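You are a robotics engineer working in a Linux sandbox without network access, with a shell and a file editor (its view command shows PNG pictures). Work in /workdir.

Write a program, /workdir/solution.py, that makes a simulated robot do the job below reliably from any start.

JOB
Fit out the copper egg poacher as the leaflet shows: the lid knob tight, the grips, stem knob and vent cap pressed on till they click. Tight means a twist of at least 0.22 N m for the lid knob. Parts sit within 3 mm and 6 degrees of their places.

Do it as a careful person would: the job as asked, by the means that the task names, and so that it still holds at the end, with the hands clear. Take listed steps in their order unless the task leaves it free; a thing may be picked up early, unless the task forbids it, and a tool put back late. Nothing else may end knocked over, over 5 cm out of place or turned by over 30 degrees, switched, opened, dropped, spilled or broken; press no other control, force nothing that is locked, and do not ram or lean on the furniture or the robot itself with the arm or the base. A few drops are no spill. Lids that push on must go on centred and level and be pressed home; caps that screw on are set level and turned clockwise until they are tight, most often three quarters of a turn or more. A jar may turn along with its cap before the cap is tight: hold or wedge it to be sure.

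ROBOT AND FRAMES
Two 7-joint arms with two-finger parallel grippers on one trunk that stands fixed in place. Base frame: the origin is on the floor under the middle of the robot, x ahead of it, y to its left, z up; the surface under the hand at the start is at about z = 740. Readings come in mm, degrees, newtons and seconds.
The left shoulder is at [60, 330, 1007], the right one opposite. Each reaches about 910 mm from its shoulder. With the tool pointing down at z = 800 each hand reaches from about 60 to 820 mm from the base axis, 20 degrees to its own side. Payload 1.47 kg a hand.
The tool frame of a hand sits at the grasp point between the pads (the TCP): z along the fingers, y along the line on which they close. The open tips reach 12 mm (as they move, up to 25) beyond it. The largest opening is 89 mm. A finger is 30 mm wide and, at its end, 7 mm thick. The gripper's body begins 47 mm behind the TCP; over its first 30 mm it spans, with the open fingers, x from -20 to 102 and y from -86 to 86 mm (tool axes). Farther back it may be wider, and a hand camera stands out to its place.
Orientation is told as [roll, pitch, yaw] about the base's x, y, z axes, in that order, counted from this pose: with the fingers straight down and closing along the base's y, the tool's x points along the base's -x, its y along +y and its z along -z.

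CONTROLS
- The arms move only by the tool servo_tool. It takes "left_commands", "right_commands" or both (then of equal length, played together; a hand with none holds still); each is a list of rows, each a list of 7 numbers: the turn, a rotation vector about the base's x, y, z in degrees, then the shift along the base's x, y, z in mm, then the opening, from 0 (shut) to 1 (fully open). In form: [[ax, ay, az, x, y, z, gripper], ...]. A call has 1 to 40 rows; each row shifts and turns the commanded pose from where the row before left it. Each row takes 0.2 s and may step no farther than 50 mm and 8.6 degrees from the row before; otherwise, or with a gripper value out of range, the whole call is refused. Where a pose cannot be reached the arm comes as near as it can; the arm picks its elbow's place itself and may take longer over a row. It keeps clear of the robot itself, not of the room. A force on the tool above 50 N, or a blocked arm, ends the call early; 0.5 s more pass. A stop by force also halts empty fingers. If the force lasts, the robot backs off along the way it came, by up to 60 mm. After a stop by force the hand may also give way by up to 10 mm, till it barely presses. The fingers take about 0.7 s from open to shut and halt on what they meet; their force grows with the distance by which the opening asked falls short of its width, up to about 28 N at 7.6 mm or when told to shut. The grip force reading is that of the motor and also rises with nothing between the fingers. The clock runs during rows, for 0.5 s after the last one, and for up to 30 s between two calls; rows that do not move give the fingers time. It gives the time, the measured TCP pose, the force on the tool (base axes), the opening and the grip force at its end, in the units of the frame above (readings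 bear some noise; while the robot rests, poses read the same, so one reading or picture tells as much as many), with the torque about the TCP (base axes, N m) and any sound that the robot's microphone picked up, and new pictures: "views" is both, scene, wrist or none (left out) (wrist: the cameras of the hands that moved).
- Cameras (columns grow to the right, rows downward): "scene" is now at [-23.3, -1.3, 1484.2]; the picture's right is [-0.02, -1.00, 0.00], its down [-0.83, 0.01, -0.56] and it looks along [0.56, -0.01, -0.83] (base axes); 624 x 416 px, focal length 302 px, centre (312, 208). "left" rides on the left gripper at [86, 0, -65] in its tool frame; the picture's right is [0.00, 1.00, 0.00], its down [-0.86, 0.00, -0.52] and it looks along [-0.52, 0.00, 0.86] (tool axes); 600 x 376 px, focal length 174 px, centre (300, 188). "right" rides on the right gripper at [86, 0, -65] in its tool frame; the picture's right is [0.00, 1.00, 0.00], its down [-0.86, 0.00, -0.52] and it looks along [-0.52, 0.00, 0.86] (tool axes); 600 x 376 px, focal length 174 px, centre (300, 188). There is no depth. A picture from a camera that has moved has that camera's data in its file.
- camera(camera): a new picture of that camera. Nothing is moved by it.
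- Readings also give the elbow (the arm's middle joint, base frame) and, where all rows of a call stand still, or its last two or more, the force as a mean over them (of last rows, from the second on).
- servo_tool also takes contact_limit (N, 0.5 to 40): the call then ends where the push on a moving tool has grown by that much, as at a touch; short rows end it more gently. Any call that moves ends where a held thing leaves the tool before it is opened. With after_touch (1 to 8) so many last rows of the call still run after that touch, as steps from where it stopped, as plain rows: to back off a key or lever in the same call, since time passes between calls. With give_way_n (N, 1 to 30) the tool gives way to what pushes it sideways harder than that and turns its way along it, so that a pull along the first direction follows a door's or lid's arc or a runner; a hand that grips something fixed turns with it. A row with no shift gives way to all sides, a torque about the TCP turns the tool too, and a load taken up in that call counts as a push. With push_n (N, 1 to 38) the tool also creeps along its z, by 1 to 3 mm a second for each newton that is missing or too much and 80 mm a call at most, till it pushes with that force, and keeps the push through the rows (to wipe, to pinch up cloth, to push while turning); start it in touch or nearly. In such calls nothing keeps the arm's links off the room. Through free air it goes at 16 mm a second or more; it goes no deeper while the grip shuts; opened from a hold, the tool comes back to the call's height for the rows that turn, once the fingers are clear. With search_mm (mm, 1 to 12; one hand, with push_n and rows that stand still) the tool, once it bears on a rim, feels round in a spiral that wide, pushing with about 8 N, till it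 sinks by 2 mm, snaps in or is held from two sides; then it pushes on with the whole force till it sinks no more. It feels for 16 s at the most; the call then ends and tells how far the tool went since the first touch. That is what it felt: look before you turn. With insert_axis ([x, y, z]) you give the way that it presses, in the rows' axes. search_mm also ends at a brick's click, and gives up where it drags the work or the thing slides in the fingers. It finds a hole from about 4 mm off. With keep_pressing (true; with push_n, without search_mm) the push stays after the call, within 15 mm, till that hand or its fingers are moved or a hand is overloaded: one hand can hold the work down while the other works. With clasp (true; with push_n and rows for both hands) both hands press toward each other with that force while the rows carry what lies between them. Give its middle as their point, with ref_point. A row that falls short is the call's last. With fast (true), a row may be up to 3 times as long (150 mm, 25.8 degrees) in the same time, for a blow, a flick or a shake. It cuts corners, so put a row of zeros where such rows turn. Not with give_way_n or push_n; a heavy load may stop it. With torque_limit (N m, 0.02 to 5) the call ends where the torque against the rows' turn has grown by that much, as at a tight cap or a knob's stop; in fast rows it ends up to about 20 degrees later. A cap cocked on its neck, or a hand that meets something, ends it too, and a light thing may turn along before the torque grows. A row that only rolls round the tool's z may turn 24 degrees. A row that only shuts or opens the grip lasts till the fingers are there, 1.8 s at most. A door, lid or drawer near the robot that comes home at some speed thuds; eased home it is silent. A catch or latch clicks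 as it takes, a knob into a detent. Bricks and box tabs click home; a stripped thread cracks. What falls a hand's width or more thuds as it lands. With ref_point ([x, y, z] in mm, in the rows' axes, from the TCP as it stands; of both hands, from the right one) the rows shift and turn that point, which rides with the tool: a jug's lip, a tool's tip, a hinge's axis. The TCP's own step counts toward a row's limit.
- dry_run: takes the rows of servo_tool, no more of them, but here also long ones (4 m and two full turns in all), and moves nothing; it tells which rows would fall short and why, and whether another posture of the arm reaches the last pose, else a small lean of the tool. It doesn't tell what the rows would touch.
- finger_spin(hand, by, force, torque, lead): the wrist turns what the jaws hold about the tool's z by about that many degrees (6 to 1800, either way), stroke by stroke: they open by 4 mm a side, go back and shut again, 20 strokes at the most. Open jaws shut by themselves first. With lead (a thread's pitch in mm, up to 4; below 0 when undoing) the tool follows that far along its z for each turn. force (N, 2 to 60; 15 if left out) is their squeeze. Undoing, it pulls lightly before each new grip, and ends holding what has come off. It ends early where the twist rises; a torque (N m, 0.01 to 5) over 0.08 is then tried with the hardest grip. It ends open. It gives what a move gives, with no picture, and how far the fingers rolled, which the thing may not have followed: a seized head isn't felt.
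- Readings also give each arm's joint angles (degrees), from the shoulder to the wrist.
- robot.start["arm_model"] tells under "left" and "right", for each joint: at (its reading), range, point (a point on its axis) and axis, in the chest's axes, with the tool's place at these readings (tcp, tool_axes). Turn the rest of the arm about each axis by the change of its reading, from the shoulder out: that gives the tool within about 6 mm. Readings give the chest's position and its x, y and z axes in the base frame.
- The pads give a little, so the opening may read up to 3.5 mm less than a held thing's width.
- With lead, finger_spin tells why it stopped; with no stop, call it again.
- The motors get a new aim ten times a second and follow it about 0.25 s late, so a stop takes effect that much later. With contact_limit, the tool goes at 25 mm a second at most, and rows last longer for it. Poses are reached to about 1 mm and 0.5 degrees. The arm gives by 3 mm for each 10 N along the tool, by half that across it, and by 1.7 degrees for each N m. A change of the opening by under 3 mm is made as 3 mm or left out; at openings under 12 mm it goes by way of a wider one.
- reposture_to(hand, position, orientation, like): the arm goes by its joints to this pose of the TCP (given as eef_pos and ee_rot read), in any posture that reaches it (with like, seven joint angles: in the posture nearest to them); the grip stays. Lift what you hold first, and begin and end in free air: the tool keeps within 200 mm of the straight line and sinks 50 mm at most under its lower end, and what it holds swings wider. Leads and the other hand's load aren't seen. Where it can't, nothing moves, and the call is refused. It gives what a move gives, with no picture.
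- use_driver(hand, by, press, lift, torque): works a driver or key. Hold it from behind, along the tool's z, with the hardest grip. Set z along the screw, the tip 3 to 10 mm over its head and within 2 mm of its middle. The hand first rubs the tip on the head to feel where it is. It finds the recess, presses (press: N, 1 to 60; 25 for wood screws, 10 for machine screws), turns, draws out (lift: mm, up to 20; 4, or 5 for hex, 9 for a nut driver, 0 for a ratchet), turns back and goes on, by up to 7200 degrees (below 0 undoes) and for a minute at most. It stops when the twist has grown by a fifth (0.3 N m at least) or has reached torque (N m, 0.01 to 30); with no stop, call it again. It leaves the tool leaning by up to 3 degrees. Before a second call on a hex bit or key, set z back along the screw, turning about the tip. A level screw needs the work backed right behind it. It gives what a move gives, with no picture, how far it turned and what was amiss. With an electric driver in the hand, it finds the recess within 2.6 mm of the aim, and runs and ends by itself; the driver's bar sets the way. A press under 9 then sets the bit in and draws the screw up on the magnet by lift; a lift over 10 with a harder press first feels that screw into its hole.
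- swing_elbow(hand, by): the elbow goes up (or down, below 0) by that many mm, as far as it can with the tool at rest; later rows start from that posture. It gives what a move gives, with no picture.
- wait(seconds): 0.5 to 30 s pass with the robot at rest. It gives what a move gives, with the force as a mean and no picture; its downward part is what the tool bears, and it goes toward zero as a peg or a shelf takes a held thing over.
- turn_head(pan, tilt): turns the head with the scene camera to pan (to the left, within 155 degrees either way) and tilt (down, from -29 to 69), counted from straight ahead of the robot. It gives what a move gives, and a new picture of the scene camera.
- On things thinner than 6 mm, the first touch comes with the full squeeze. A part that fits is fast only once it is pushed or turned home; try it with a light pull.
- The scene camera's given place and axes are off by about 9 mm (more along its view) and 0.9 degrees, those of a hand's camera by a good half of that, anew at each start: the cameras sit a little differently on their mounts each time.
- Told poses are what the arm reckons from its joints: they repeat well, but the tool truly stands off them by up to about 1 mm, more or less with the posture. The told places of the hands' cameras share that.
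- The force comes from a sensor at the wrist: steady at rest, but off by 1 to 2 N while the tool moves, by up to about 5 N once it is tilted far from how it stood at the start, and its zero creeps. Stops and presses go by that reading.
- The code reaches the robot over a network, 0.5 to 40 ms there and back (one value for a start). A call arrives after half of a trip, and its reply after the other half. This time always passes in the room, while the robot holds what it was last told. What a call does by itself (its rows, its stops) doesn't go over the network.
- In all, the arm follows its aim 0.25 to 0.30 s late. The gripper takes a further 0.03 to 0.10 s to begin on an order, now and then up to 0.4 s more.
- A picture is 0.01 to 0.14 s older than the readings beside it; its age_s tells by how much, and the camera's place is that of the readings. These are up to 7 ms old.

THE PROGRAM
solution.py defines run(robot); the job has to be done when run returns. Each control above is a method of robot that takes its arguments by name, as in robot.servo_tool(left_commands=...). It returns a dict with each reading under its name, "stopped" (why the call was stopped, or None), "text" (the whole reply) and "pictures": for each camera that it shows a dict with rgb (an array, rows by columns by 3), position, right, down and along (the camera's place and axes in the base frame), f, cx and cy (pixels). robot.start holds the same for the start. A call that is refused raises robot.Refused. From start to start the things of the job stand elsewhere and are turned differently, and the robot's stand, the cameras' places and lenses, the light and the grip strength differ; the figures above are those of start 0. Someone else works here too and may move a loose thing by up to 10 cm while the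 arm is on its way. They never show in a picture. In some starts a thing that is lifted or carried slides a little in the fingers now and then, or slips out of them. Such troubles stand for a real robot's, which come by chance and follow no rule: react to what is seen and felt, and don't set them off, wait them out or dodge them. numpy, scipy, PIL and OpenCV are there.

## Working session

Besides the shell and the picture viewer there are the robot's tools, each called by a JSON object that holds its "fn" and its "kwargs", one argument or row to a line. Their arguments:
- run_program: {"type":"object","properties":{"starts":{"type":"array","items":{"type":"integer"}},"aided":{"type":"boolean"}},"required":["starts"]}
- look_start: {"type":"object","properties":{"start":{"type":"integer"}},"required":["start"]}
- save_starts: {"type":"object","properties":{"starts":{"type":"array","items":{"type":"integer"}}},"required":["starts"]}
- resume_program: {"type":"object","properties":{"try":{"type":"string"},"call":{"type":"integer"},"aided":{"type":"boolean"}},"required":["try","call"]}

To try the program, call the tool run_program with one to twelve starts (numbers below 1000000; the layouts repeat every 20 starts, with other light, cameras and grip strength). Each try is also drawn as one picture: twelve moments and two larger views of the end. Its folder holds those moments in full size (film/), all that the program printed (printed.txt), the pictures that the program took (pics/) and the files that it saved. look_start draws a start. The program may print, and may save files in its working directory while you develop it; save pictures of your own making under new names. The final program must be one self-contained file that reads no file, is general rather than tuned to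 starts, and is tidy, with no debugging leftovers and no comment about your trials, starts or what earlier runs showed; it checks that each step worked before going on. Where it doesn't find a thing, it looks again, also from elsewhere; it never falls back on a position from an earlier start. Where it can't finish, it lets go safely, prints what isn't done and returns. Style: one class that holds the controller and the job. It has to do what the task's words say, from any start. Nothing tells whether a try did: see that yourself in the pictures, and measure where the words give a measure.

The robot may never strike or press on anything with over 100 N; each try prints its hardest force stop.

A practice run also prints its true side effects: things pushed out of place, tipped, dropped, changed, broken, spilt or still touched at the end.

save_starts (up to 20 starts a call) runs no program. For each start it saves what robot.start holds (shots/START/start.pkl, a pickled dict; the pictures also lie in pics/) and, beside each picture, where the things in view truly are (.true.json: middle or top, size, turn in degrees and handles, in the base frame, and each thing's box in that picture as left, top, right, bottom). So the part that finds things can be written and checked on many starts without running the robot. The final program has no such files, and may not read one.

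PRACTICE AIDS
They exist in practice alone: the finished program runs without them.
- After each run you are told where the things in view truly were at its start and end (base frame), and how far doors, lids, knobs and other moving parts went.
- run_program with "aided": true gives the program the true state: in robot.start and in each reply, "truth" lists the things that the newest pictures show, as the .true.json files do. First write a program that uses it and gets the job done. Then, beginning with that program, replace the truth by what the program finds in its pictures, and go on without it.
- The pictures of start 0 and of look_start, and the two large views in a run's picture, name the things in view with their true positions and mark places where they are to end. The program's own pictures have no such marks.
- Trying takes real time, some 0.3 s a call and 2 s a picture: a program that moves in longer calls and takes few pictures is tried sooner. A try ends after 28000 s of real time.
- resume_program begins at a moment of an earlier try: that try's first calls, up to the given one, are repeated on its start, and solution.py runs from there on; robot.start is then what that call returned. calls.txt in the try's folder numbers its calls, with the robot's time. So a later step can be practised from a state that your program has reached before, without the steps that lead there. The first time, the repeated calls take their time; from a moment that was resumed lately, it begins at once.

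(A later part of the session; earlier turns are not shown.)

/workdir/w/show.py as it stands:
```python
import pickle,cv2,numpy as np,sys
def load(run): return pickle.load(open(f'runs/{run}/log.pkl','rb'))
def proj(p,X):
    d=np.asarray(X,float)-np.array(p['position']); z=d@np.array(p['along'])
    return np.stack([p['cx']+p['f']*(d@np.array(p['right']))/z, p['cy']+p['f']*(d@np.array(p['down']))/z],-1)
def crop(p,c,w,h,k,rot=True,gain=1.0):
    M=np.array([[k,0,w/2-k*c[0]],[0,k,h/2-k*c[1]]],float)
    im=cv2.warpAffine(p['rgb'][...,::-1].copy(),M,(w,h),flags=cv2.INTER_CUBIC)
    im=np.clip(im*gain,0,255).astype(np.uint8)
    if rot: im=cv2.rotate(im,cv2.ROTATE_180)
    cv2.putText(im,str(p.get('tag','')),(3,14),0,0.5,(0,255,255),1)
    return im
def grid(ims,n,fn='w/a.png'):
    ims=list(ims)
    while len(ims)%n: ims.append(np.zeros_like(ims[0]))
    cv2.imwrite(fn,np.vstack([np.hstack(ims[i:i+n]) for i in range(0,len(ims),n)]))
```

{"fn": "run_program", "kwargs": {
  "starts": [4],
  "aided": true
}}

```text
start 4: the program ran to its end; ended at 31 s after 30 calls; force stops 0; side effects: none; picture: runs/005_start4/film.png
truly, at the start (base frame, mm): copper pan middle [438.0, 90.0, 773.0], turned -83.0 degrees; cup rack middle [504.0, 347.0, 752.0], turned 78.0 degrees; egg cup middle [260.0, 481.0, 761.0], turned -19.0 degrees; egg cup middle [250.0, 394.0, 761.0], turned -7.0 degrees; egg cup middle [305.0, 578.0, 761.0], turned 100.0 degrees; egg cup middle [354.0, 333.0, 761.0], turned 104.0 degrees; copper lid middle [468.0, -185.0, 762.0], turned 157.0 degrees; brass knob collar middle [289.0, -150.0, 744.0], turned -89.0 degrees; side grip middle [252.0, 257.0, 747.0], turned -164.0 degrees; side grip middle [272.0, 154.0, 747.0],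 turned 165.0 degrees; stem knob middle [321.0, 263.0, 747.0], turned 117.0 degrees; lid knob middle [317.0, -377.0, 753.0], turned 93.0 degrees; vent cap middle [224.0, -232.0, 747.0], turned 39.0 degrees; leaflet middle [727.0, 92.0, 873.0], turned -88.0 degrees
truly, at the end (base frame, mm): copper pan middle [438.0, 90.0, 773.0], turned -83.0 degrees; cup rack middle [504.0, 347.0, 752.0], turned 78.0 degrees; egg cup middle [260.0, 481.0, 761.0], turned -19.0 degrees; egg cup middle [250.0, 394.0, 761.0], turned -7.0 degrees; egg cup middle [305.0, 578.0, 761.0], turned 100.0 degrees; egg cup middle [354.0, 333.0, 761.0], turned 104.0 degrees; copper lid middle [468.0, -185.0, 762.0], turned 157.0 degrees; brass knob collar middle [289.0, -150.0, 744.0], turned -89.0 degrees; side grip middle [252.0, 257.0, 747.0], turned -164.0 degrees; side grip middle [272.0, 154.0, 747.0], turned 165.0 degrees; stem knob middle [321.0, 263.0, 747.0], turned 117.0 degrees; lid knob middle [317.0, -377.0, 753.0], turned 93.0 degrees; vent cap middle [224.0, -232.0, 747.0], turned 39.0 degrees; leaflet middle [727.0, 92.0, 873.0], turned -88.0 degrees
[ 748.00977936  242.92261426 1012.77838292] [748.8, 243.1, 1012.2] [-0.3, -68.1, 2.3] [128.6, -38.6, -110.5, 107.9, -131.1, 33.3, -74.3]
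[ 751.50977936  142.92261426 1012.77838292] [750.7, 141.1, 1012.9] [-0.6, -67.6, 2.5] [143.9, -41.4, -112.2, 103.4, -125.0, 43.9, -76.8]
[ 755.00977936   42.92261426 1012.77838292] [755.2, 42.8, 1012.8] [-0.1, -67.9, 2.0] [160.9, -47.4, -115.1, 93.6, -122.8, 53.6, -79.8]
[709.00977936 141.47761426 939.16838292] [708.9, 141.7, 939.7] [0.1, -68.0, 2.3] [144.1, -40.4, -115.4, 114.6, -135.3, 49.1, -62.4]
[705.50977936 241.47761426 939.16838292] [706.4, 242.4, 939.4] [0.1, -68.0, 1.9] [128.2, -37.0, -113.6, 119.0, -144.4, 38.3, -58.1]
[675.69584158 120.31924611 883.13738409] [674.9, 121.4, 883.6] [-0.1, -57.7, 2.0] [147.2, -42.3, -117.2, 116.5, -126.2, 47.8, -66.7]
[679.54584158  10.31924611 883.13738409] [679.7, 9.8, 883.4] [0.3, -58.0, 1.9] [165.6, -50.6, -119.0, 104.1, -121.3, 58.8, -70.5]
```

```bash
cd /workdir && python3 -c "
import sys; sys.path.insert(0,'w')
from show import *
L=load('005_start4')
n = np.array([-0.866, -0.03, 0.5]); up = np.array([0.5, 0.017, 0.866]); lf = np.array([-0.035, 1, 0])
c = np.array([727, 92, 873.]) + n * 11.5
def rect(p,u0,v0,w,h,k):
    U,V=np.meshgrid(u0-(np.arange(w)-w/2)/k, v0-(np.arange(h)-h/2)/k)
    uv=proj(p,c+U[...,None]*lf+V[...,None]*up).astype(np.float32)
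    im=cv2.remap(p['rgb'][...,::-1].copy(),uv[...,0],uv[...,1],cv2.INTER_CUBIC).astype(np.float32)
    g=cv2.GaussianBlur(cv2.dilate(im.max(2),np.ones((61,61))),(0,0),30)
    return np.clip(im/(g[...,None]+1)*240,0,255).astype(np.uint8)
ims=[rect(L[1],50,62,600,480,5.5),rect(L[2],-50,62,600,480,5.5),rect(L[4],150,-20,600,480,5.5),rect(L[3],50,-20,600,480,5.5),rect(L[5],30,-102,600,480,4.5),rect(L[6],-125,-102,600,480,4.5)]
grid(ims,3)
cv2.imwrite('w/b.png',rect(L[4],150,-22,1000,800,12))
"
```

```text
(no output)
```

View /workdir/w/a.png

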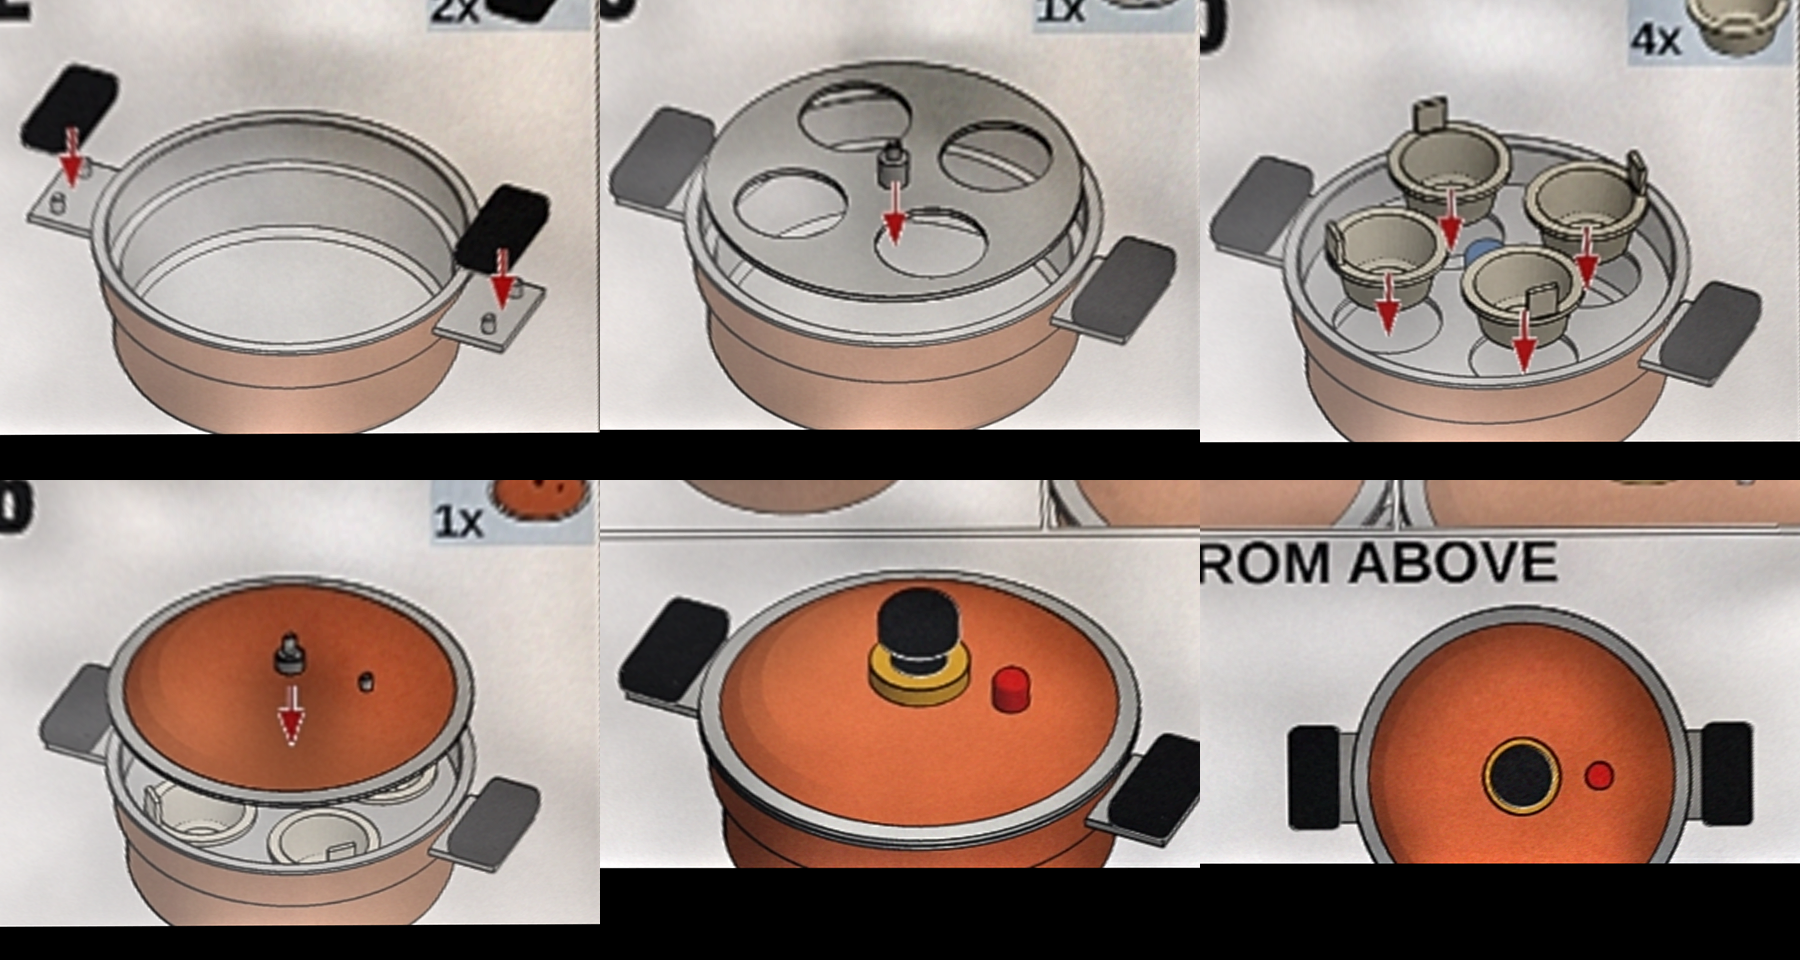

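```bash
cd /workdir && cat > w/base.py <<'EOF'
import numpy as np, cv2, pickle, math
from scipy.spatial.transform import Rotation as Rot
R0 = np.diag([-1.0, 1.0, -1.0])
CAM = np.array([86, 0, -65.])
def rpy(r, p, y):
    return Rot.from_euler('xyz', [r, p, y], degrees=True).as_matrix() @ R0
class Base:
    def __init__(s, robot):
        s.r = robot; s.last = robot.start
        s.cmd = {h: s.pose(h) for h in ('left', 'right')}
        s.g = {h: min(1, s.last[h + '_grip_width'] / 88.8) for h in ('left', 'right')}
        s.yaw = {h: s.last[h + '_ee_rot'][2] for h in s.g}
        s.pitch = {h: s.last[h + '_ee_rot'][1] for h in s.g}
        s.log = []
        s.T = {}
        for t in robot.start.get('truth', []): s.T.setdefault(t['name'], []).append(np.array(t['centre'] + [t['yaw']]))
    def pose(s, h):
        return np.array(s.last[h + '_eef_pos'], float), rpy(*s.last[h + '_ee_rot'])
    def go(s, h, p=None, yaw=None, pitch=None, g=None, step=40, ang=8, hold=0, ok=False, **kw):
        p0, Ra = s.cmd[h]
        p = p0 if p is None else np.array(p, float)
        yaw = s.yaw[h] if yaw is None else yaw; pitch = s.pitch[h] if pitch is None else pitch
        if g is not None: s.g[h] = g
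        n = max(1, math.ceil(np.linalg.norm(p - p0) / step), math.ceil(math.hypot(yaw - s.yaw[h], pitch - s.pitch[h]) / ang))
        rows = []
        for i in range(1, n + 1):
            R = rpy(0, s.pitch[h] + (pitch - s.pitch[h]) * i / n, s.yaw[h] + (yaw - s.yaw[h]) * i / n)
            rows.append([*map(float, Rot.from_matrix(R @ Ra.T).as_rotvec(degrees=True)), *map(float, (p - p0) / n), s.g[h]]); Ra = R
        rows += [[0] * 6 + [s.g[h]]] * hold
        s.yaw[h], s.pitch[h], s.cmd[h] = yaw, pitch, (p, Ra)
        while rows:
            s.last = s.r.servo_tool(**{h + '_commands': rows[:40]}, **kw); rows = rows[40:]
            if s.last['stopped']:
                s.cmd[h] = s.pose(h)
                if ok: break
                s.save(); raise RuntimeError(s.last['stopped'])
        if 'push_n' in kw: s.cmd[h] = s.pose(h)
        return s.last
    def say(s, h, tag=''):
        L = s.last
        extra = [l for l in L['text'].split('\n') if not l.startswith(('t:', 'left_', 'right_', 'chest', 'head'))]
        print(tag, L['t'], 'err', (s.pose(h)[0] - s.cmd[h][0]).round(1), L[h + '_eef_pos'], L[h + '_ee_rot'], 'F', L[h + '_wrist_force'], 'T', L[h + '_torque'], 'w', L[h + '_grip_width'], L[h + '_grasp_force'], extra)
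    def snap(s, cam, tag=''):
        o = s.r.camera(camera=cam)
        pic = dict(o['pictures'][cam]); pic['tag'] = tag; pic['cam'] = cam
        pic['state'] = {k: v for k, v in s.last.items() if k not in ('pictures', 'arm_model')}
        pic['truth'] = o.get('truth')
        s.log.append(pic)
        return pic
    def view(s, h, tgt, dist, pitch, yaw, tag, d=(-0.2, 0, 0.98), zsafe=900):
        R = rpy(0, pitch, yaw)
        p = np.array(tgt[:3], float) - R @ np.array(d) * dist - R @ CAM
        cur = s.cmd[h][0]
        if cur[2] < zsafe: s.go(h, [cur[0], cur[1], zsafe])
        s.go(h, [p[0], p[1], max(p[2], zsafe)], yaw, pitch, hold=2)
        if p[2] < zsafe: s.go(h, p, hold=2)
        print(tag, p.round(), (s.pose(h)[0] - p).round(1), s.last[h + '_ee_rot'], s.last[h + '_joint angles'], s.last[h + '_elbow'])
        return s.snap(h, tag)
    def save(s):
        pickle.dump(s.log, open('log.pkl', 'wb'))
EOF
cat w/base.py > solution.py; cat >> solution.py <<'EOF'
def run(robot):
    b = Base(robot); T = b.T
    b.go('right', [400, -330, 1000], -30, 0)
    h = 'left'
    b.go(h, [450, 250, 900], 30, 0); b.say(h, 'a')
    b.go(h); b.say(h, 'b')
    b.go(h, hold=3); b.say(h, 'c')
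    for k in range(3):
        b.go(h, b.cmd[h][0] + [0.3, 0, 0]); b.say(h, 'x+')
    for k in range(3):
        b.go(h, b.cmd[h][0] + [-0.3, 0, -0.3]); b.say(h, 'x-z-')
    print(robot.dry_run(left_commands=[[0, 0, 100, 0, 0, 0, 1], [0, 0, 0, 400, 0, 0, 1]]))
    rack = T['cup rack'][0]; pan = T['copper pan'][0] + [0, 0, 33, 0]; lid = T['copper lid'][0]
    for yaw in (20, 90, 180, 270):
        b.view(h, rack, 190, 0, yaw, f'rack{yaw}', d=(-0.4, 0, 0.92))
        b.view(h, pan, 170, 0, yaw, f'pan{yaw}', d=(-0.4, 0, 0.92))
    b.view(h, [330, 420, 760], 190, 0, 180, 'cups180', d=(-0.4, 0, 0.92))
    b.view(h, [330, 420, 760], 190, 0, 90, 'cups90', d=(-0.4, 0, 0.92))
    b.view(h, [270, 220, 750], 190, 0, 90, 'grips90', d=(-0.4, 0, 0.92))
    b.view(h, [270, 220, 750], 190, 0, 20, 'grips20', d=(-0.4, 0, 0.92))
    b.go(h, [350, 400, 950], 30, 0)
    h = 'right'
    for yaw in (-20, -90, -180, -270):
        b.view(h, lid, 170, 0, yaw, f'lid{yaw}', d=(-0.4, 0, 0.92))
        b.view(h, [280, -250, 745], 200, 0, yaw, f'small{yaw}', d=(-0.4, 0, 0.92))
    b.view(h, pan, 170, 0, -90, f'panR', d=(-0.4, 0, 0.92))
    b.go(h, [450, -330, 950], -30, 0)
    for g in (0.7, 0.4, 0.2, 0.0):
        b.go(h, g=g, hold=3); b.say(h); b.snap(h, f'g{g}')
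    b.snap('scene', 'scene')
    b.save()
EOF
```

```text
(no output)
```

{"fn": "run_program", "kwargs": {
  "starts": [4],
  "aided": true
}}

```text
start 4: the program ran to its end; ended at 124 s after 105 calls; force stops 0; side effects: none; picture: runs/006_start4/film.png
truly, at the start (base frame, mm): copper pan middle [438.0, 90.0, 773.0], turned -83.0 degrees; cup rack middle [504.0, 347.0, 752.0], turned 78.0 degrees; egg cup middle [260.0, 481.0, 761.0], turned -19.0 degrees; egg cup middle [250.0, 394.0, 761.0], turned -7.0 degrees; egg cup middle [305.0, 578.0, 761.0], turned 100.0 degrees; egg cup middle [354.0, 333.0, 761.0], turned 104.0 degrees; copper lid middle [468.0, -185.0, 762.0], turned 157.0 degrees; brass knob collar middle [289.0, -150.0, 744.0], turned -89.0 degrees; side grip middle [252.0, 257.0, 747.0], turned -164.0 degrees; side grip middle [272.0, 154.0, 747.0], turned 165.0 degrees; stem knob middle [321.0, 263.0, 747.0], turned 117.0 degrees; lid knob middle [317.0, -377.0, 753.0], turned 93.0 degrees; vent cap middle [224.0, -232.0, 747.0], turned 39.0 degrees; leaflet middle [727.0, 92.0, 873.0], turned -88.0 degrees
truly, at the end (base frame, mm): copper pan middle [438.0, 90.0, 773.0], turned -83.0 degrees; cup rack middle [504.0, 347.0, 752.0], turned 78.0 degrees; egg cup middle [260.0, 481.0, 761.0], turned -19.0 degrees; egg cup middle [250.0, 394.0, 761.0], turned -7.0 degrees; egg cup middle [305.0, 578.0, 761.0], turned 100.0 degrees; egg cup middle [354.0, 333.0, 761.0], turned 104.0 degrees; copper lid middle [468.0, -185.0, 762.0], turned 157.0 degrees; brass knob collar middle [289.0, -150.0, 744.0], turned -89.0 degrees; side grip middle [252.0, 257.0, 747.0], turned -164.0 degrees; side grip middle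 [272.0, 154.0, 747.0], turned 165.0 degrees; stem knob middle [321.0, 263.0, 747.0], turned 117.0 degrees; lid knob middle [317.0, -377.0, 753.0], turned 93.0 degrees; vent cap middle [224.0, -232.0, 747.0], turned 39.0 degrees
-35.9, 126.0, 2.5, 51.3, 122.5] [108.9, 285.0, 1296.9]
cups180 [320. 420. 870.] [0.4 0.  0. ] [-0.1, 0.2, -180.0] [40.7, -58.2, -58.9, 158.9, -50.8, 70.4, 21.8] [-89.0, 517.0, 1184.0]
cups90 [330. 430. 870.] [-0.1 -0.5 -0.2] [-0.1, -0.2, 90.0] [53.5, -75.6, -66.1, 154.7, -62.7, 86.8, -59.5] [-67.0, 581.9, 1100.2]
grips90 [270. 230. 860.] [-0.4 -0.2  0.1] [-0.1, 0.1, 90.1] [73.5, -62.2, -51.6, 167.5, -47.5, 70.2, -26.8] [29.9, 575.1, 1173.0]
grips20 [279. 223. 860.] [-0.4 -0.3 -0.1] [-0.2, 0.0, 20.1] [87.4, -74.7, -61.2, 163.8, -58.5, 82.6, -86.7] [93.9, 607.9, 1109.1]
lid-20 [ 485. -191.  853.] [0.5 0.4 0.1] [-0.1, -0.1, -19.9] [30.8, 5.3, -12.7, 131.1, 1.5, 43.7, -143.0] [133.0, -299.9, 1294.0]
small-20 [ 286. -252.  864.] [ 0.1  1.1 -0.1] [-0.1, -0.1, -19.9] [27.5, -41.7, -9.3, 169.4, -8.0, 52.1, -134.6] [-75.0, -409.8, 1260.0]
lid-90 [ 468. -203.  853.] [0.7 0.9 0.2] [-0.1, -0.1, -89.9] [18.6, 1.9, -1.2, 135.1, 0.0, 43.1, -72.7] [119.1, -311.0, 1298.0]
small-90 [ 280. -256.  864.] [0.2 0.8 0. ] [-0.1, -0.1, -89.9] [19.1, -43.3, -0.3, 170.5, -0.3, 52.9, -71.0] [-93.8, -383.9, 1256.1]
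lid-180 [ 450. -185.  853.] [ 0.3  0.7 -0.3] [-0.1, 0.0, 179.9] [2.9, -0.1, 17.5, 137.6, 0.2, 42.5, 20.3] [109.1, -312.0, 1300.0]
small-180 [ 274. -250.  864.] [0.9 1.  0.3] [-0.1, 0.0, 180.0] [9.3, -45.3, 13.0, 170.8, 11.5, 54.2, 11.8] [-112.1, -345.9, 1250.0]
lid-270 [ 468. -167.  853.] [ 1.   0.8 -0.2] [0.0, 0.1, 90.2] [-13.9, 5.0, 36.0, 132.5, -4.4, 43.6, 114.9] [132.7, -316.1, 1295.0]
small-270 [ 280. -244.  864.] [0.9 0.9 0.4] [0.0, 0.1, 90.2] [-3.5, -46.0, 28.2, 168.8, 24.1, 56.0, 92.7] [-116.9, -293.8, 1243.9]
panR [438.  72. 897.] [2.2 0.3 0.1] [-0.1, -0.2, -90.1] [17.1, 23.2, 33.9, 102.6, -14.9, 58.9, -33.2] [199.9, -255.9, 1258.9]
 118.7 err [1.8 0.2 0.3] [451.8, -329.8, 950.3] [0.0, -0.2, -29.8] F [-0.2, -0.1, 0.1] T [0.01, -0.01, 0.01] w 62.0 0.0 ["right joints allow a turn about the tool's z of: [360.0, -20.0]"]
 120.3 err [1.8 0.2 0.2] [451.8, -329.8, 950.2] [0.0, -0.2, -29.8] F [0.0, -0.1, 0.2] T [-0.01, 0.01, 0.0] w 35.9 0.1 ["right joints allow a turn about the tool's z of: [360.0, -20.0]"]
 121.9 err [1.8 0.2 0.2] [451.8, -329.8, 950.2] [0.0, -0.2, -29.8] F [0.0, -0.2, 0.2] T [0.0, 0.01, 0.01] w 17.9 0.1 ["right joints allow a turn about the tool's z of: [360.0, -20.0]"]
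 123.6 err [1.8 0.2 0.2] [451.8, -329.8, 950.2] [0.0, -0.2, -29.8] F [-0.1, -0.2, 0.2] T [0.01, -0.01, 0.01] w 0.0 22.1 ["right joints allow a turn about the tool's z of: [360.0, -20.0]"]
```

```bash
cd /workdir && head -19 runs/006_start4/printed.txt | cut -c1-700 | sed 's/\["left joints.*//'
```

```text
a 3.7 err [-0.3 -0.8  0.5] [449.7, 249.2, 900.5] [0.2, 0.0, 30.1] F [0.5, 0.0, 0.6] T [-0.04, 0.06, 0.0] w 88.9 0.0 
b 4.5 err [ 0.  -0.5  0.2] [450.0, 249.5, 900.2] [-0.1, 0.0, 30.0] F [0.2, 0.1, 0.3] T [-0.01, 0.02, -0.01] w 88.9 0.0 
c 5.9 err [ 0.1 -0.5  0.3] [450.1, 249.5, 900.3] [-0.1, 0.0, 30.0] F [0.0, 0.0, 0.4] T [-0.01, -0.02, 0.0] w 88.9 0.0 
x+ 6.7 err [-0.2 -0.5  0.3] [450.1, 249.5, 900.3] [-0.1, 0.0, 30.0] F [0.1, 0.0, 0.5] T [-0.01, 0.0, 0.0] w 88.9 0.0 
x+ 7.5 err [-0.5 -0.5  0.3] [450.1, 249.5, 900.3] [-0.1, 0.0, 30.0] F [0.0, 0.0, 0.4] T [0.0, 0.0, -0.01] w 88.9 0.0 
x+ 8.2 err [ 0.4 -0.3  0.2] [451.3, 249.7, 900.2] [-0.1, 0.0, 30.1] F [0.1, 0.2, 0.4] T [-0.04, 0.02, 0.01] w 88.9 0.0 
x-z- 9.0 err [-0.6 -0.6 -0.8] [450.0, 249.4, 898.9] [-0.1, 0.0, 30.0] F [-0.1, 0.2, 0.3] T [-0.03, -0.02, 0.0] w 88.9 0.0 
x-z- 9.8 err [ 0.  -0.6 -0.3] [450.3, 249.4, 899.1] [-0.1, 0.0, 30.0] F [0.1, 0.3, 0.4] T [-0.05, 0.01, 0.0] w 88.9 0.1 
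x-z- 10.6 err [ 0.2 -0.6 -0. ] [450.2, 249.4, 899.1] [-0.1, 0.0, 30.0] F [-0.1, 0.3, 0.4] T [-0.05, -0.02, 0.0] w 88.9 0.1 
{'stopped': None, 'text': 'left hand would fall short: row 2 (row 2: the arm is stretched; short by 85.0 mm and 0.0 degrees; no clear posture reaches the last pose from here)', 'left hand would fall short': 'row 2 (row 2: the arm is stretched; short by 85.0 mm and 0.0 degrees; no clear posture reaches the last pose from here)', 'truth': [{'name': 'copper pan', 'centre': [438.0, 90.0, 773.0], 'size': [246.0, 181.0, 66.0], 'yaw': -83.0, 'tilt': 0, 'foot_top_z': [740.0, 806.0]}, {'name': 'cup rack', 'centre': [504.0, 347.0, 752.0], 'size': [167.0, 167.0, 24.0], 'yaw': 78.0, 'tilt': 0, 'foot_top_z': [740.0, 764.0]}, {'name': 'egg cup', 'centre': [260.0, 481.0, 761.0], 'size': [56.0, 56.0, 42.0],
rack20 [513. 350. 862.] [ 0.1 -0.5  0.5] [-0.2, 0.1, 20.2] [99.5, -34.7, -96.2, 126.5, -41.9, 57.4, -132.0] [140.1, 490.0, 1245.0]
pan20 [455.  96. 897.] [-0.5 -0.1  0.1] [-0.2, 0.1, 20.2] [130.1, -23.7, -94.3, 124.6, -28.4, 56.9, -108.0] [177.9, 388.9, 1274.0]
rack90 [504. 357. 862.] [-0.4  0.1 -0.4] [-0.1, 0.1, 90.1] [99.8, -18.4, -101.3, 130.4, -24.3, 48.4, -75.4] [128.1, 422.0, 1282.0]
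pan90 [438. 108. 897.] [-0.1 -0.2  0.5] [-0.1, 0.1, 90.1] [97.2, -2.4, -66.4, 130.2, -2.8, 50.7, -57.3] [107.0, 314.9, 1300.8]
rack180 [494. 347. 862.] [ 1.1 -0.3  0. ] [0.1, 0.1, -179.9] [70.9, 7.4, -73.7, 133.2, 10.3, 45.1, -9.8] [124.9, 297.1, 1296.1]
pan180 [420.  90. 897.] [-0.1 -0.1 -0.5] [0.1, 0.1, -179.9] [81.1, -2.9, -47.0, 131.5, -2.7, 50.3, 35.9] [101.1, 314.9, 1301.0]
rack270 [504. 337. 862.] [ 0.1  0.4 -0.6] [0.0, -0.2, -90.0] [56.7, 7.1, -58.3, 131.2, 8.8, 45.4, 82.4] [131.9, 301.0, 1293.9]
pan270 [438.  72. 897.] [ 0.4 -0.2 -0.3] [0.0, 0.0, -89.9] [69.8, 3.3, -35.9, 126.0, 2.5, 51.3, 122.5] [108.9, 285.0, 1296.9]
cups180 [320. 420. 870.] [0.4 0.  0. ] [-0.1, 0.2, -180.0] [40.7, -58.2, -58.9, 158.9, -50.8, 70.4, 21.8] [-89.0, 517.0, 1184.0]
```

```bash
cd /workdir && cat > w/geo.py <<'EOF'
import sys; sys.path.insert(0,'w')
from show import *
from scipy.spatial.transform import Rotation as Rot
from scipy.optimize import least_squares
from scipy.ndimage import map_coordinates
def camof(p,m):
    R=np.array([p['right'],p['down'],p['along']]); u,_,v=np.linalg.svd(R); R=u@v
    o=np.array(p['position'])+R.T@m[:3]; R=Rot.from_rotvec(m[3:6],degrees=True).as_matrix()@R
    return o,R
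def pr(p,m,X):
    o,R=camof(p,m); d=(X-o)@R.T; z=np.maximum(d[...,2:],5); xy=d[...,:2]/z
    if len(m)>6:
        r2=(xy**2).sum(-1,keepdims=True); xy=xy*(1+m[6]*0.01+m[7]*0.01*r2)
        return xy*p['f']+[p['cx']-0.5+m[8],p['cy']-0.5+m[9]]
    return xy*p['f']+[p['cx']-0.5,p['cy']-0.5]
def edges(p,uv,n,L,sign=1,mode='chroma'):
    im=p['rgb'].astype(np.float32)
    t=np.arange(-L-3,L+3.01,0.25); P=uv[:,None]+t[None,:,None]*n[:,None]
    prof=np.stack([map_coordinates(im[...,c],[P[...,1],P[...,0]],order=1,mode='nearest') for c in range(3)],-1)
    from scipy.ndimage import gaussian_filter1d as gf
    ch=(prof[...,2]-prof[...,0])/(prof[...,2]+prof[...,0]+10)
    g=np.linalg.norm(gf(prof,2.5,axis=1,order=1),axis=-1)*4
    if mode=='chroma':
        s=gf(ch,4,axis=1,order=1)*4*sign; s[:,abs(t)>L]=-1; i0=s.argmax(1); good=s.max(1)>0.03
        g=np.where(abs(t[None]-t[i0][:,None])<=1.5,g,0)
    else:
        g[:,abs(t)>L]=0; good=g.max(1)>3
    i=np.clip(g.argmax(1),1,len(t)-2); k=np.arange(len(i)); a,b,c=g[k,i-1],g[k,i],g[k,i+1]
    good&=(a>0)&(c>0)&(uv[:,0]>4)&(uv[:,0]<595)&(uv[:,1]>4)&(uv[:,1]<371)
    d=t[i]+0.25*0.5*(a-c)/np.minimum(a-2*b+c,-1e-6)
    e=uv+n*np.where(good,d,0)[:,None]
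    good&=e[:,1]<215
    return e,good
def circ(c,r,z,a):
    return np.stack([c[0]+r*np.cos(a),c[1]+r*np.sin(a),z+0*a],-1)
EOF
cat > w/ba1.py <<'EOF'
from geo import *
L=load('006_start4')
A=np.linspace(0,2*np.pi,120,endpoint=False); A2=A[::2]
names=['rx','ry','ryaw','rR','rh','rd','rt','px','py','pR','pz','lx','ly','lR','lz']
x0=np.array([504,347,78,83.5,24,48,2,438,90,90.5,806,468,-185,91.5,750.]+[0]*20)
def curves(p,x,m):
    P=dict(zip(names,x)); o,_=camof(p,m); out=[]
    def far(c,r,a): return (c[0]+r*np.cos(a)-o[0])*np.cos(a)+(c[1]+r*np.sin(a)-o[1])*np.sin(a)>0
    if p['tag'].startswith('rack'):
        c=(P['rx'],P['ry']); out.append((c,P['rR'],740+P['rt']*far(c,P['rR'],A),A,1))
        for k in range(4):
            a=np.radians(P['ryaw']+45+90*k); h=(c[0]+P['rd']*np.cos(a),c[1]+P['rd']*np.sin(a))
            out.append((h,P['rh'],740+P['rt']*~far(h,P['rh'],A2),A2,-1))
    if p['tag'].startswith('pan'):
        a=A[abs(np.sin(A-np.radians(-83)))>0.38]; out.append(((P['px'],P['py']),P['pR'],P['pz'],a,1))
    if p['tag'].startswith('lid'):
        out.append(((P['lx'],P['ly']),P['lR'],P['lz'],A,1))
    return out
pics=[p for p in L if p['tag'][:3] in('rac','pan','lid')]
def mo(p,x): return x[15:25] if p['cam']=='left' else x[25:35]
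def pts(p,x,da=0): return np.vstack([pr(p,mo(p,x),circ(c,r,z,a+da)) for c,r,z,a,s in curves(p,x,mo(p,x))])
x=x0.copy()
for W in (12,8,4,2,2):
    E=[]
    for p in pics:
        uv=pts(p,x); t=pts(p,x,1e-3)-uv; n=np.c_[-t[:,1],t[:,0]]; n/=np.linalg.norm(n,axis=1)[:,None]
        s=np.concatenate([np.full(len(c[3]),c[4]) for c in curves(p,x,mo(p,x))]); n*=s[:,None]
        e,g=edges(p,uv,n,W); E.append((e,g,n))
    def res(x):
        r=[((pts(p,x)-e)*n).sum(1)[g] for p,(e,g,n) in zip(pics,E)]
        pri=[x[15:18]/20,x[18:21]/2,x[25:28]/20,x[28:31]/2,x[21:25]*float(sys.argv[1]),x[31:35]*float(sys.argv[1])]
        return np.concatenate(r+pri)
    x=least_squares(res,x,loss='soft_l1',f_scale=0.3*W/2).x
print({k:round(float(v),2) for k,v in zip(names,x)}); print(x[15:25].round(2),x[25:35].round(2))
ims=[]
for p,(e,g,n) in zip(pics,E):
    r=((pts(p,x)-e)*n).sum(1)[g]; print(p['tag'],g.sum(),np.median(abs(r)).round(2),np.median(r).round(2),end=' | ')
EOF
cd /workdir && PYTHONPATH=w python3 w/ba1.py 100; echo; PYTHONPATH=w python3 w/ba1.py 0.5
```

```text
Traceback (most recent call last):
  File "/workdir/w/ba1.py", line 1, in <module>
    from geo import *
  File "/workdir/w/geo.py", line 2, in <module>
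    from show import *
  File "/workdir/w/show.py", line 1, in <module>
    import pickle,cv2,numpy as np,sys
ModuleNotFoundError: No module named 'cv2'
Traceback (most recent call last):
  File "/workdir/w/ba1.py", line 1, in <module>
    from geo import *
  File "/workdir/w/geo.py", line 2, in <module>
    from show import *
  File "/workdir/w/show.py", line 1, in <module>
    import pickle,cv2,numpy as np,sys
ModuleNotFoundError: No module named 'cv2'
```

```bash
cd /workdir && python3 w/ba1.py 100; echo; python3 w/ba1.py 0.5
```

```text
{'rx': 504.03, 'ry': 347.75, 'ryaw': 77.84, 'rR': 86.78, 'rh': 25.38, 'rd': 49.94, 'rt': 0.17, 'px': 437.99, 'py': 90.06, 'pR': 95.91, 'pz': 803.33, 'lx': 377.89, 'ly': -221.96, 'lR': 128.91, 'lz': 767.76}
[-0.91 -1.95 -2.49 -0.12  0.11 -0.06 -0.    0.    0.    0.  ] [-4.71  7.2  -3.28 -1.24 -0.53 -0.27 -0.    0.    0.    0.  ]
rack20 342 0.12 0.07 | pan20 57 0.11 -0.03 | rack90 341 0.12 -0.03 | pan90 72 0.09 -0.05 | rack180 341 0.13 -0.07 | pan180 57 0.12 0.02 | rack270 341 0.13 0.03 | pan270 72 0.1 0.07 | lid-20 6 0.83 0.13 | lid-90 4 1.17 -0.56 | lid-180 4 1.47 0.36 | lid-270 6 0.56 -0.22 | panR 22 0.92 -0.12 | 
{'rx': 504.03, 'ry': 347.75, 'ryaw': 77.92, 'rR': 86.63, 'rh': 25.34, 'rd': 49.85, 'rt': 0.2, 'px': 437.99, 'py': 90.06, 'pR': 95.69, 'pz': 803.41, 'lx': 2988.7, 'ly': -1113.84, 'lR': 1229.15, 'lz': -73.61}
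[-1.01 -1.98 -1.85 -0.08  0.05  0.01 -0.15 -0.17  0.08  0.15] [-6.37 -3.92  0.1   0.15  0.47  0.17  0.04 -0.01  0.12 -0.08]
rack20 342 0.12 0.07 | pan20 57 0.13 -0.02 | rack90 341 0.12 -0.02 | pan90 72 0.08 -0.04 | rack180 341 0.12 -0.08 | pan180 57 0.11 0.03 | rack270 341 0.12 0.03 | pan270 72 0.1 0.06 | lid-20 0 nan nan | lid-90 0 nan nan | lid-180 0 nan nan | lid-270 0 nan nan | panR 72 0.08 -0.01 | 
numpy/_core/fromnumeric.py:3860: RuntimeWarning: Mean of empty slice.
  return _methods._mean(a, axis=axis, dtype=dtype,
numpy/_core/_methods.py:144: RuntimeWarning: invalid value encountered in scalar divide
  ret = ret.dtype.type(ret / rcount)
```

```bash
cd /workdir && python3 -c "
import json,collections
S=collections.defaultdict(set)
for i in range(20):
    for t in json.load(open(f'shots/{i}/pics/000_scene.true.json'))['things']: S[t['name']].add((tuple(t['size']),tuple(t['foot_top_z'])))
for k,v in S.items(): print(k,v)
"; sed -i 's/x0=np.array(\[504,347,78,83.5,24,48,2,438,90,90.5,806,468,-185,91.5,750.\]+\[0\]\*20)/x0=np.array([504,347,78,86.5,25,50,2,438,90,95.5,804,468,-185,96,748.]+[0]*10+[-6,-4,0]+[0]*7)/' w/ba1.py; python3 w/ba1.py 100
```

```text
copper pan {((246.0, 181.0, 66.0), (740.0, 806.0))}
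cup rack {((167.0, 167.0, 24.0), (740.0, 764.0))}
egg cup {((56.0, 56.0, 42.0), (740.0, 782.0))}
copper lid {((183.0, 183.0, 44.0), (740.0, 783.0))}
brass knob collar {((42.0, 42.0, 9.0), (740.0, 749.0))}
side grip {((28.0, 56.0, 15.0), (740.0, 755.0))}
stem knob {((20.0, 20.0, 14.0), (740.0, 754.0))}
lid knob {((34.0, 34.0, 26.0), (740.0, 766.0))}
vent cap {((15.0, 15.0, 14.0), (740.0, 754.0))}
leaflet {((420.0, 193.0, 265.0), (740.0, 1005.0))}
{'rx': 504.03, 'ry': 347.76, 'ryaw': 77.84, 'rR': 87.74, 'rh': 25.66, 'rd': 50.49, 'rt': 0.17, 'px': 438.0, 'py': 90.06, 'pR': 97.1, 'pz': 803.43, 'lx': 456.71, 'ly': -48.13, 'lR': 202.54, 'lz': 755.74}
[-0.92 -1.63 -4.73 -0.12  0.11 -0.06 -0.    0.    0.    0.  ] [-4.71  6.19 -3.9  -1.44  0.06  0.13 -0.    0.   -0.    0.  ]
rack20 342 0.12 0.07 | pan20 57 0.1 -0.03 | rack90 341 0.12 -0.03 | pan90 72 0.1 -0.03 | rack180 341 0.13 -0.07 | pan180 57 0.12 0.02 | rack270 341 0.13 0.03 | pan270 72 0.1 0.06 | lid-20 6 1.13 -1.13 | lid-90 11 0.52 0.03 | lid-180 5 0.46 0.46 | lid-270 4 0.59 -0.02 | panR 29 0.71 -0.01 | 
```

```bash
cd /workdir && python3 -c "
import sys; sys.path.insert(0,'w')
from geo import *
L={p['tag']:p for p in load('006_start4')}
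ims=[]
for t in ('lid-20','lid-180','small-90','cups90','grips20','g0.2'):
    p=L[t]; im=p['rgb'][...,::-1].copy()
    if t.startswith('lid'):
        for u in pr(p,np.zeros(6),circ((468,-185),96,748,np.linspace(0,6.28,60))): cv2.circle(im,tuple(u.round().astype(int)),1,(0,255,0),-1)
    ims.append(im)
grid(ims,3)
"
```

```text
(no output)
```

View /workdir/w/a.png

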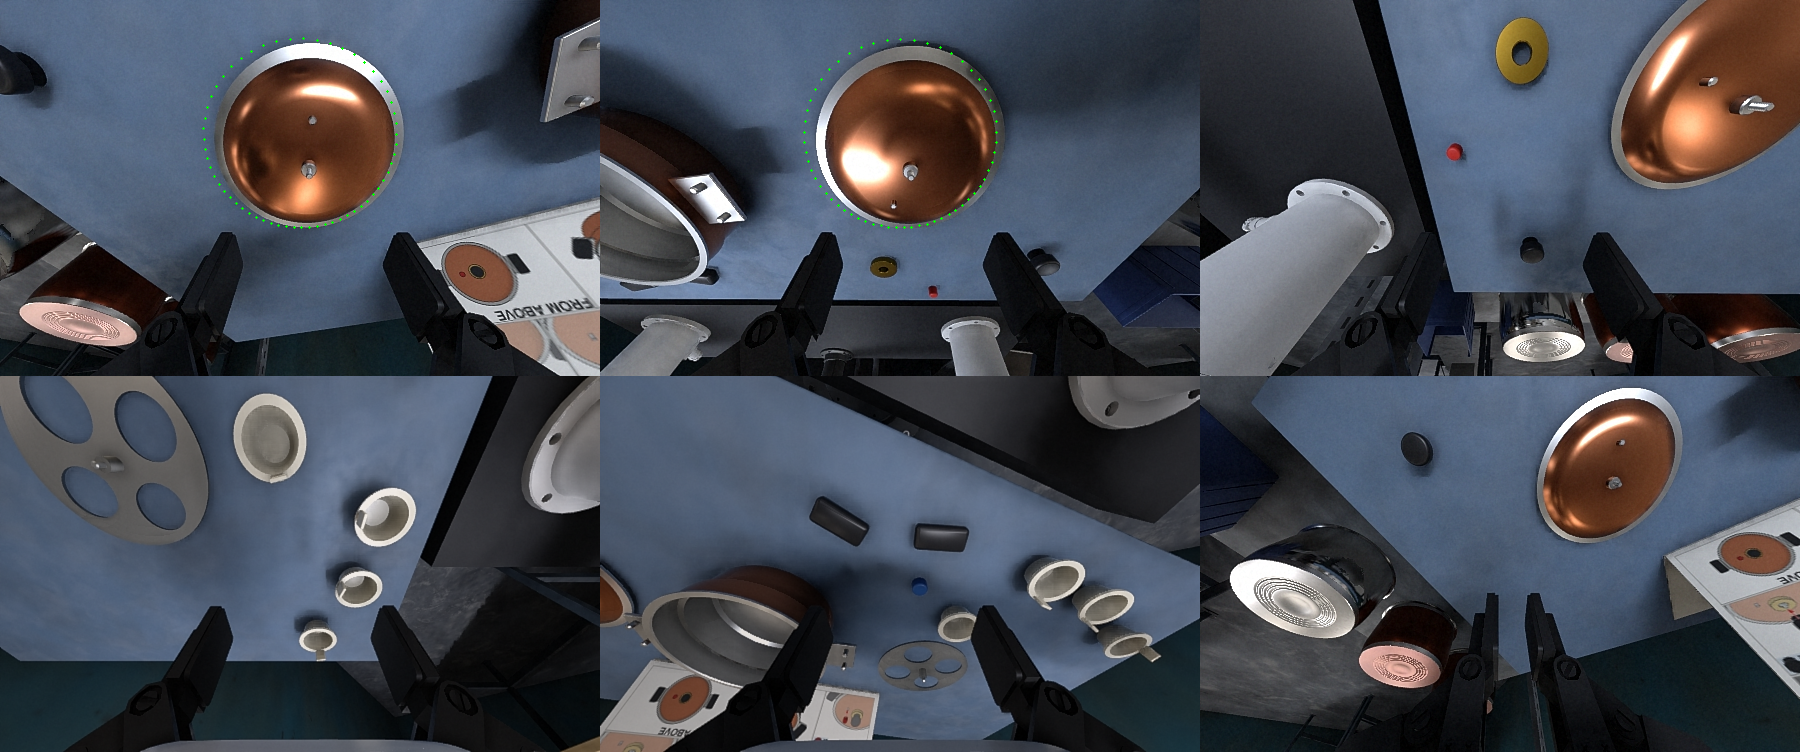

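```bash
cd /workdir && sed -i 's|ch=(prof\[...,2\]-prof\[...,0\])/(prof\[...,2\]+prof\[...,0\]+10)|ch=np.clip((prof[...,2]-prof[...,0])/(prof[...,2]+prof[...,0]+10),0.05,0.25)|' w/geo.py && python3 - <<'EOF'
s=open('w/ba1.py').read()
s=s.replace("L=load('006_start4')","""L=load('006_start4')
ex=[dict(p,tag='rack_'+p['tag']) for p in L if p['tag'] in('cups90',)]+[dict(p,tag='lid_'+p['tag']) for p in L if p['tag'] in('g0.2','g0.7','small-90')]
ex+=[p for p in load('004_start4') if p['tag'] in('rack','rack2','pan','pan2')]
S=pickle.load(open('shots/4/start.pkl','rb'))['pictures']
ex+=[dict(S['left'],cam='left',tag='rackS'),dict(S['left'],cam='left',tag='panS'),dict(S['right'],cam='right',tag='lidS'),dict(S['right'],cam='right',tag='panS')]
L=L+ex""").replace("for W in (12,8,4,2,2)","for W in (10,6,4,2,2)").replace("-185,96,748.","-185,93,748.")
s+="\npickle.dump({'left':x[15:21],'right':x[25:31]},open('w/mount4.pkl','wb'))\n"
open('w/ba1.py','w').write(s)
EOF
python3 w/ba1.py 0.5; echo;  python3 w/ba1.py 100
```

```text
{'rx': 504.11, 'ry': 347.59, 'ryaw': 77.78, 'rR': 83.63, 'rh': 24.65, 'rd': 48.2, 'rt': 0.87, 'px': 437.99, 'py': 89.97, 'pR': 92.25, 'pz': 803.74, 'lx': 467.48, 'ly': -185.56, 'lR': 91.53, 'lz': 746.82}
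[-0.73 -3.34  2.28  0.71  0.02 -0.06  0.7  -0.4   0.4   2.14] [-7.57 -4.35  6.3   0.26  0.33 -0.1  -0.12 -0.03 -0.05 -0.3 ]
rack20 341 0.2 0.06 | pan20 54 0.17 -0.12 | rack90 324 0.11 -0.04 | pan90 71 0.11 -0.05 | rack180 267 0.14 -0.09 | pan180 57 0.15 -0.11 | rack270 322 0.14 -0.02 | pan270 72 0.2 -0.07 | lid-20 94 0.13 0.05 | lid-90 93 0.12 -0.05 | lid-180 92 0.14 -0.01 | lid-270 95 0.1 0.05 | panR 72 0.56 -0.16 | rack_cups90 301 0.25 0.17 | lid_small-90 64 0.17 0.0 | lid_g0.7 120 0.1 -0.03 | lid_g0.2 120 0.11 -0.03 | pan 68 0.3 0.3 | pan2 61 0.31 0.0 | rack 336 0.24 0.05 | rack2 284 0.63 0.01 | rackS 360 0.32 0.0 | panS 74 0.37 0.07 | lidS 115 0.11 -0.01 | panS 76 0.22 -0.0 | 
{'rx': 504.15, 'ry': 347.62, 'ryaw': 77.77, 'rR': 83.64, 'rh': 24.65, 'rd': 48.22, 'rt': 0.8, 'px': 437.98, 'py': 89.94, 'pR': 92.21, 'pz': 803.68, 'lx': 467.48, 'ly': -185.57, 'lR': 91.51, 'lz': 746.71}
[-0.6  -3.22  3.9   0.01  0.17 -0.05  0.   -0.    0.    0.  ] [-7.68 -4.25  6.13  0.31  0.28 -0.11 -0.   -0.    0.   -0.  ]
rack20 341 0.2 0.04 | pan20 57 0.19 -0.06 | rack90 323 0.12 -0.05 | pan90 72 0.1 0.01 | rack180 265 0.17 -0.12 | pan180 57 0.16 -0.1 | rack270 324 0.12 -0.02 | pan270 71 0.17 0.02 | lid-20 94 0.12 0.03 | lid-90 93 0.12 -0.05 | lid-180 92 0.13 -0.02 | lid-270 95 0.09 0.04 | panR 72 0.57 -0.19 | rack_cups90 301 0.23 0.17 | lid_small-90 66 0.16 -0.01 | lid_g0.7 120 0.1 -0.01 | lid_g0.2 120 0.1 -0.02 | pan 67 0.21 0.18 | pan2 63 0.44 -0.16 | rack 338 0.21 0.04 | rack2 281 0.82 0.09 | rackS 360 0.22 -0.01 | panS 76 0.28 -0.07 | lidS 114 0.12 -0.0 | panS 77 0.23 0.04 | 
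```

```bash
cd /workdir && cat > w/ov.py <<'EOF'
from geo import *
M=pickle.load(open('w/mount4.pkl','rb'))
A=np.linspace(0,2*np.pi,73)
def ov(p,c,curves,k,w=600,h=500,m=None,gain=1.2):
    m=M[p['cam']] if m is None else m
    u=pr(p,m,np.array(c,float)); im=crop(dict(p,tag=''),u,w,h,k,rot=False,gain=gain)
    for X in curves:
        q=(pr(p,m,np.array(X,float))-u)*k+[w/2,h/2]
        cv2.polylines(im,[(q*16).round().astype(np.int32)],False,(0,255,0),1,cv2.LINE_AA,4)
    im=cv2.rotate(im,cv2.ROTATE_180); cv2.putText(im,p['tag'],(3,14),0,0.5,(0,255,255),1); return im
def place(X,pose):
    a=np.radians(pose[2]); R=np.array([[np.cos(a),-np.sin(a),0],[np.sin(a),np.cos(a),0],[0,0,1]]); return np.array(X,float)@R.T+[pose[0],pose[1],740]
def C(r,z,x=0,y=0): return circ((x,y),r,z,A)
def ortho(p,pose,z,k,w=600,h=500,m=None,gain=1.2,c=(0,0)):
    m=M[p['cam']] if m is None else m
    U,V=np.meshgrid((np.arange(w)-w/2)/k+c[0],-(np.arange(h)-h/2)/k+c[1])
    uv=pr(p,m,place(np.stack([U,V,z+0*U],-1),pose)).astype(np.float32)
    im=np.clip(cv2.remap(p['rgb'][...,::-1].copy(),uv[...,0],uv[...,1],cv2.INTER_CUBIC)*gain,0,255).astype(np.uint8)
    cv2.putText(im,p['tag'],(3,14),0,0.5,(0,255,255),1); return im
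def tri(obs):
    Am=np.zeros((3,3)); b=np.zeros(3)
    for p,uv in obs:
        o,R=camof(p,M[p['cam']]); d=R.T@np.array([(uv[0]-p['cx']+.5)/p['f'],(uv[1]-p['cy']+.5)/p['f'],1]); d/=np.linalg.norm(d)
        Q=np.eye(3)-np.outer(d,d); Am+=Q; b+=Q@o
    return np.linalg.solve(Am,b)
L={p['tag']:p for r in ('003_start4','004_start4','006_start4') for p in load(r)}
L3={p['tag']:p for p in load('003_start4')}
EOF
cat > w/t.py <<'EOF'
from ov import *
pan=(438,90,-83)
def lug(s): 
    zl=58; zt=66
    return [np.array([[s*88,25,zl],[s*123,25,zl],[s*123,-25,zl],[s*88,-25,zl]])]+[C(3,z,s*111,y) for y in(-15,15) for z in(zl,zt)]
pc=[place(X,pan) for X in lug(1)+lug(-1)+[C(90.8,66),C(84,66),C(84,38),C(76,38)]]
rack=(504.1,347.6,77.8)
rc=[place(X,rack) for X in [C(6,2),C(6,16),C(3,16),C(3,24)]]
cup=(354,333,104)
cc=[place(X,cup) for X in [C(28,26),C(22,26),C(17,0),np.array([[26.5,-8,26],[26.5,-8,42],[26.5,8,42],[26.5,8,26]]),np.array([[23.5,-8,26],[23.5,-8,42],[23.5,8,42],[23.5,8,26]])]]
ims=[ov(L['lug'],place([-110,0,58],pan),pc,4),ov(L['lug2'],place([-110,0,58],pan),pc,4),ov(L['pan2'],place([0,0,58],pan),pc,1.9),ov(L['rack2'],place([0,0,12],rack),rc,7),ov(L['cup2'],place([0,0,22],cup),cc,4),ov(L['stem'],place([0,0,22],cup),cc,4)]
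grid(ims,3)
EOF
python3 w/t.py
```

```text
(no output)
```

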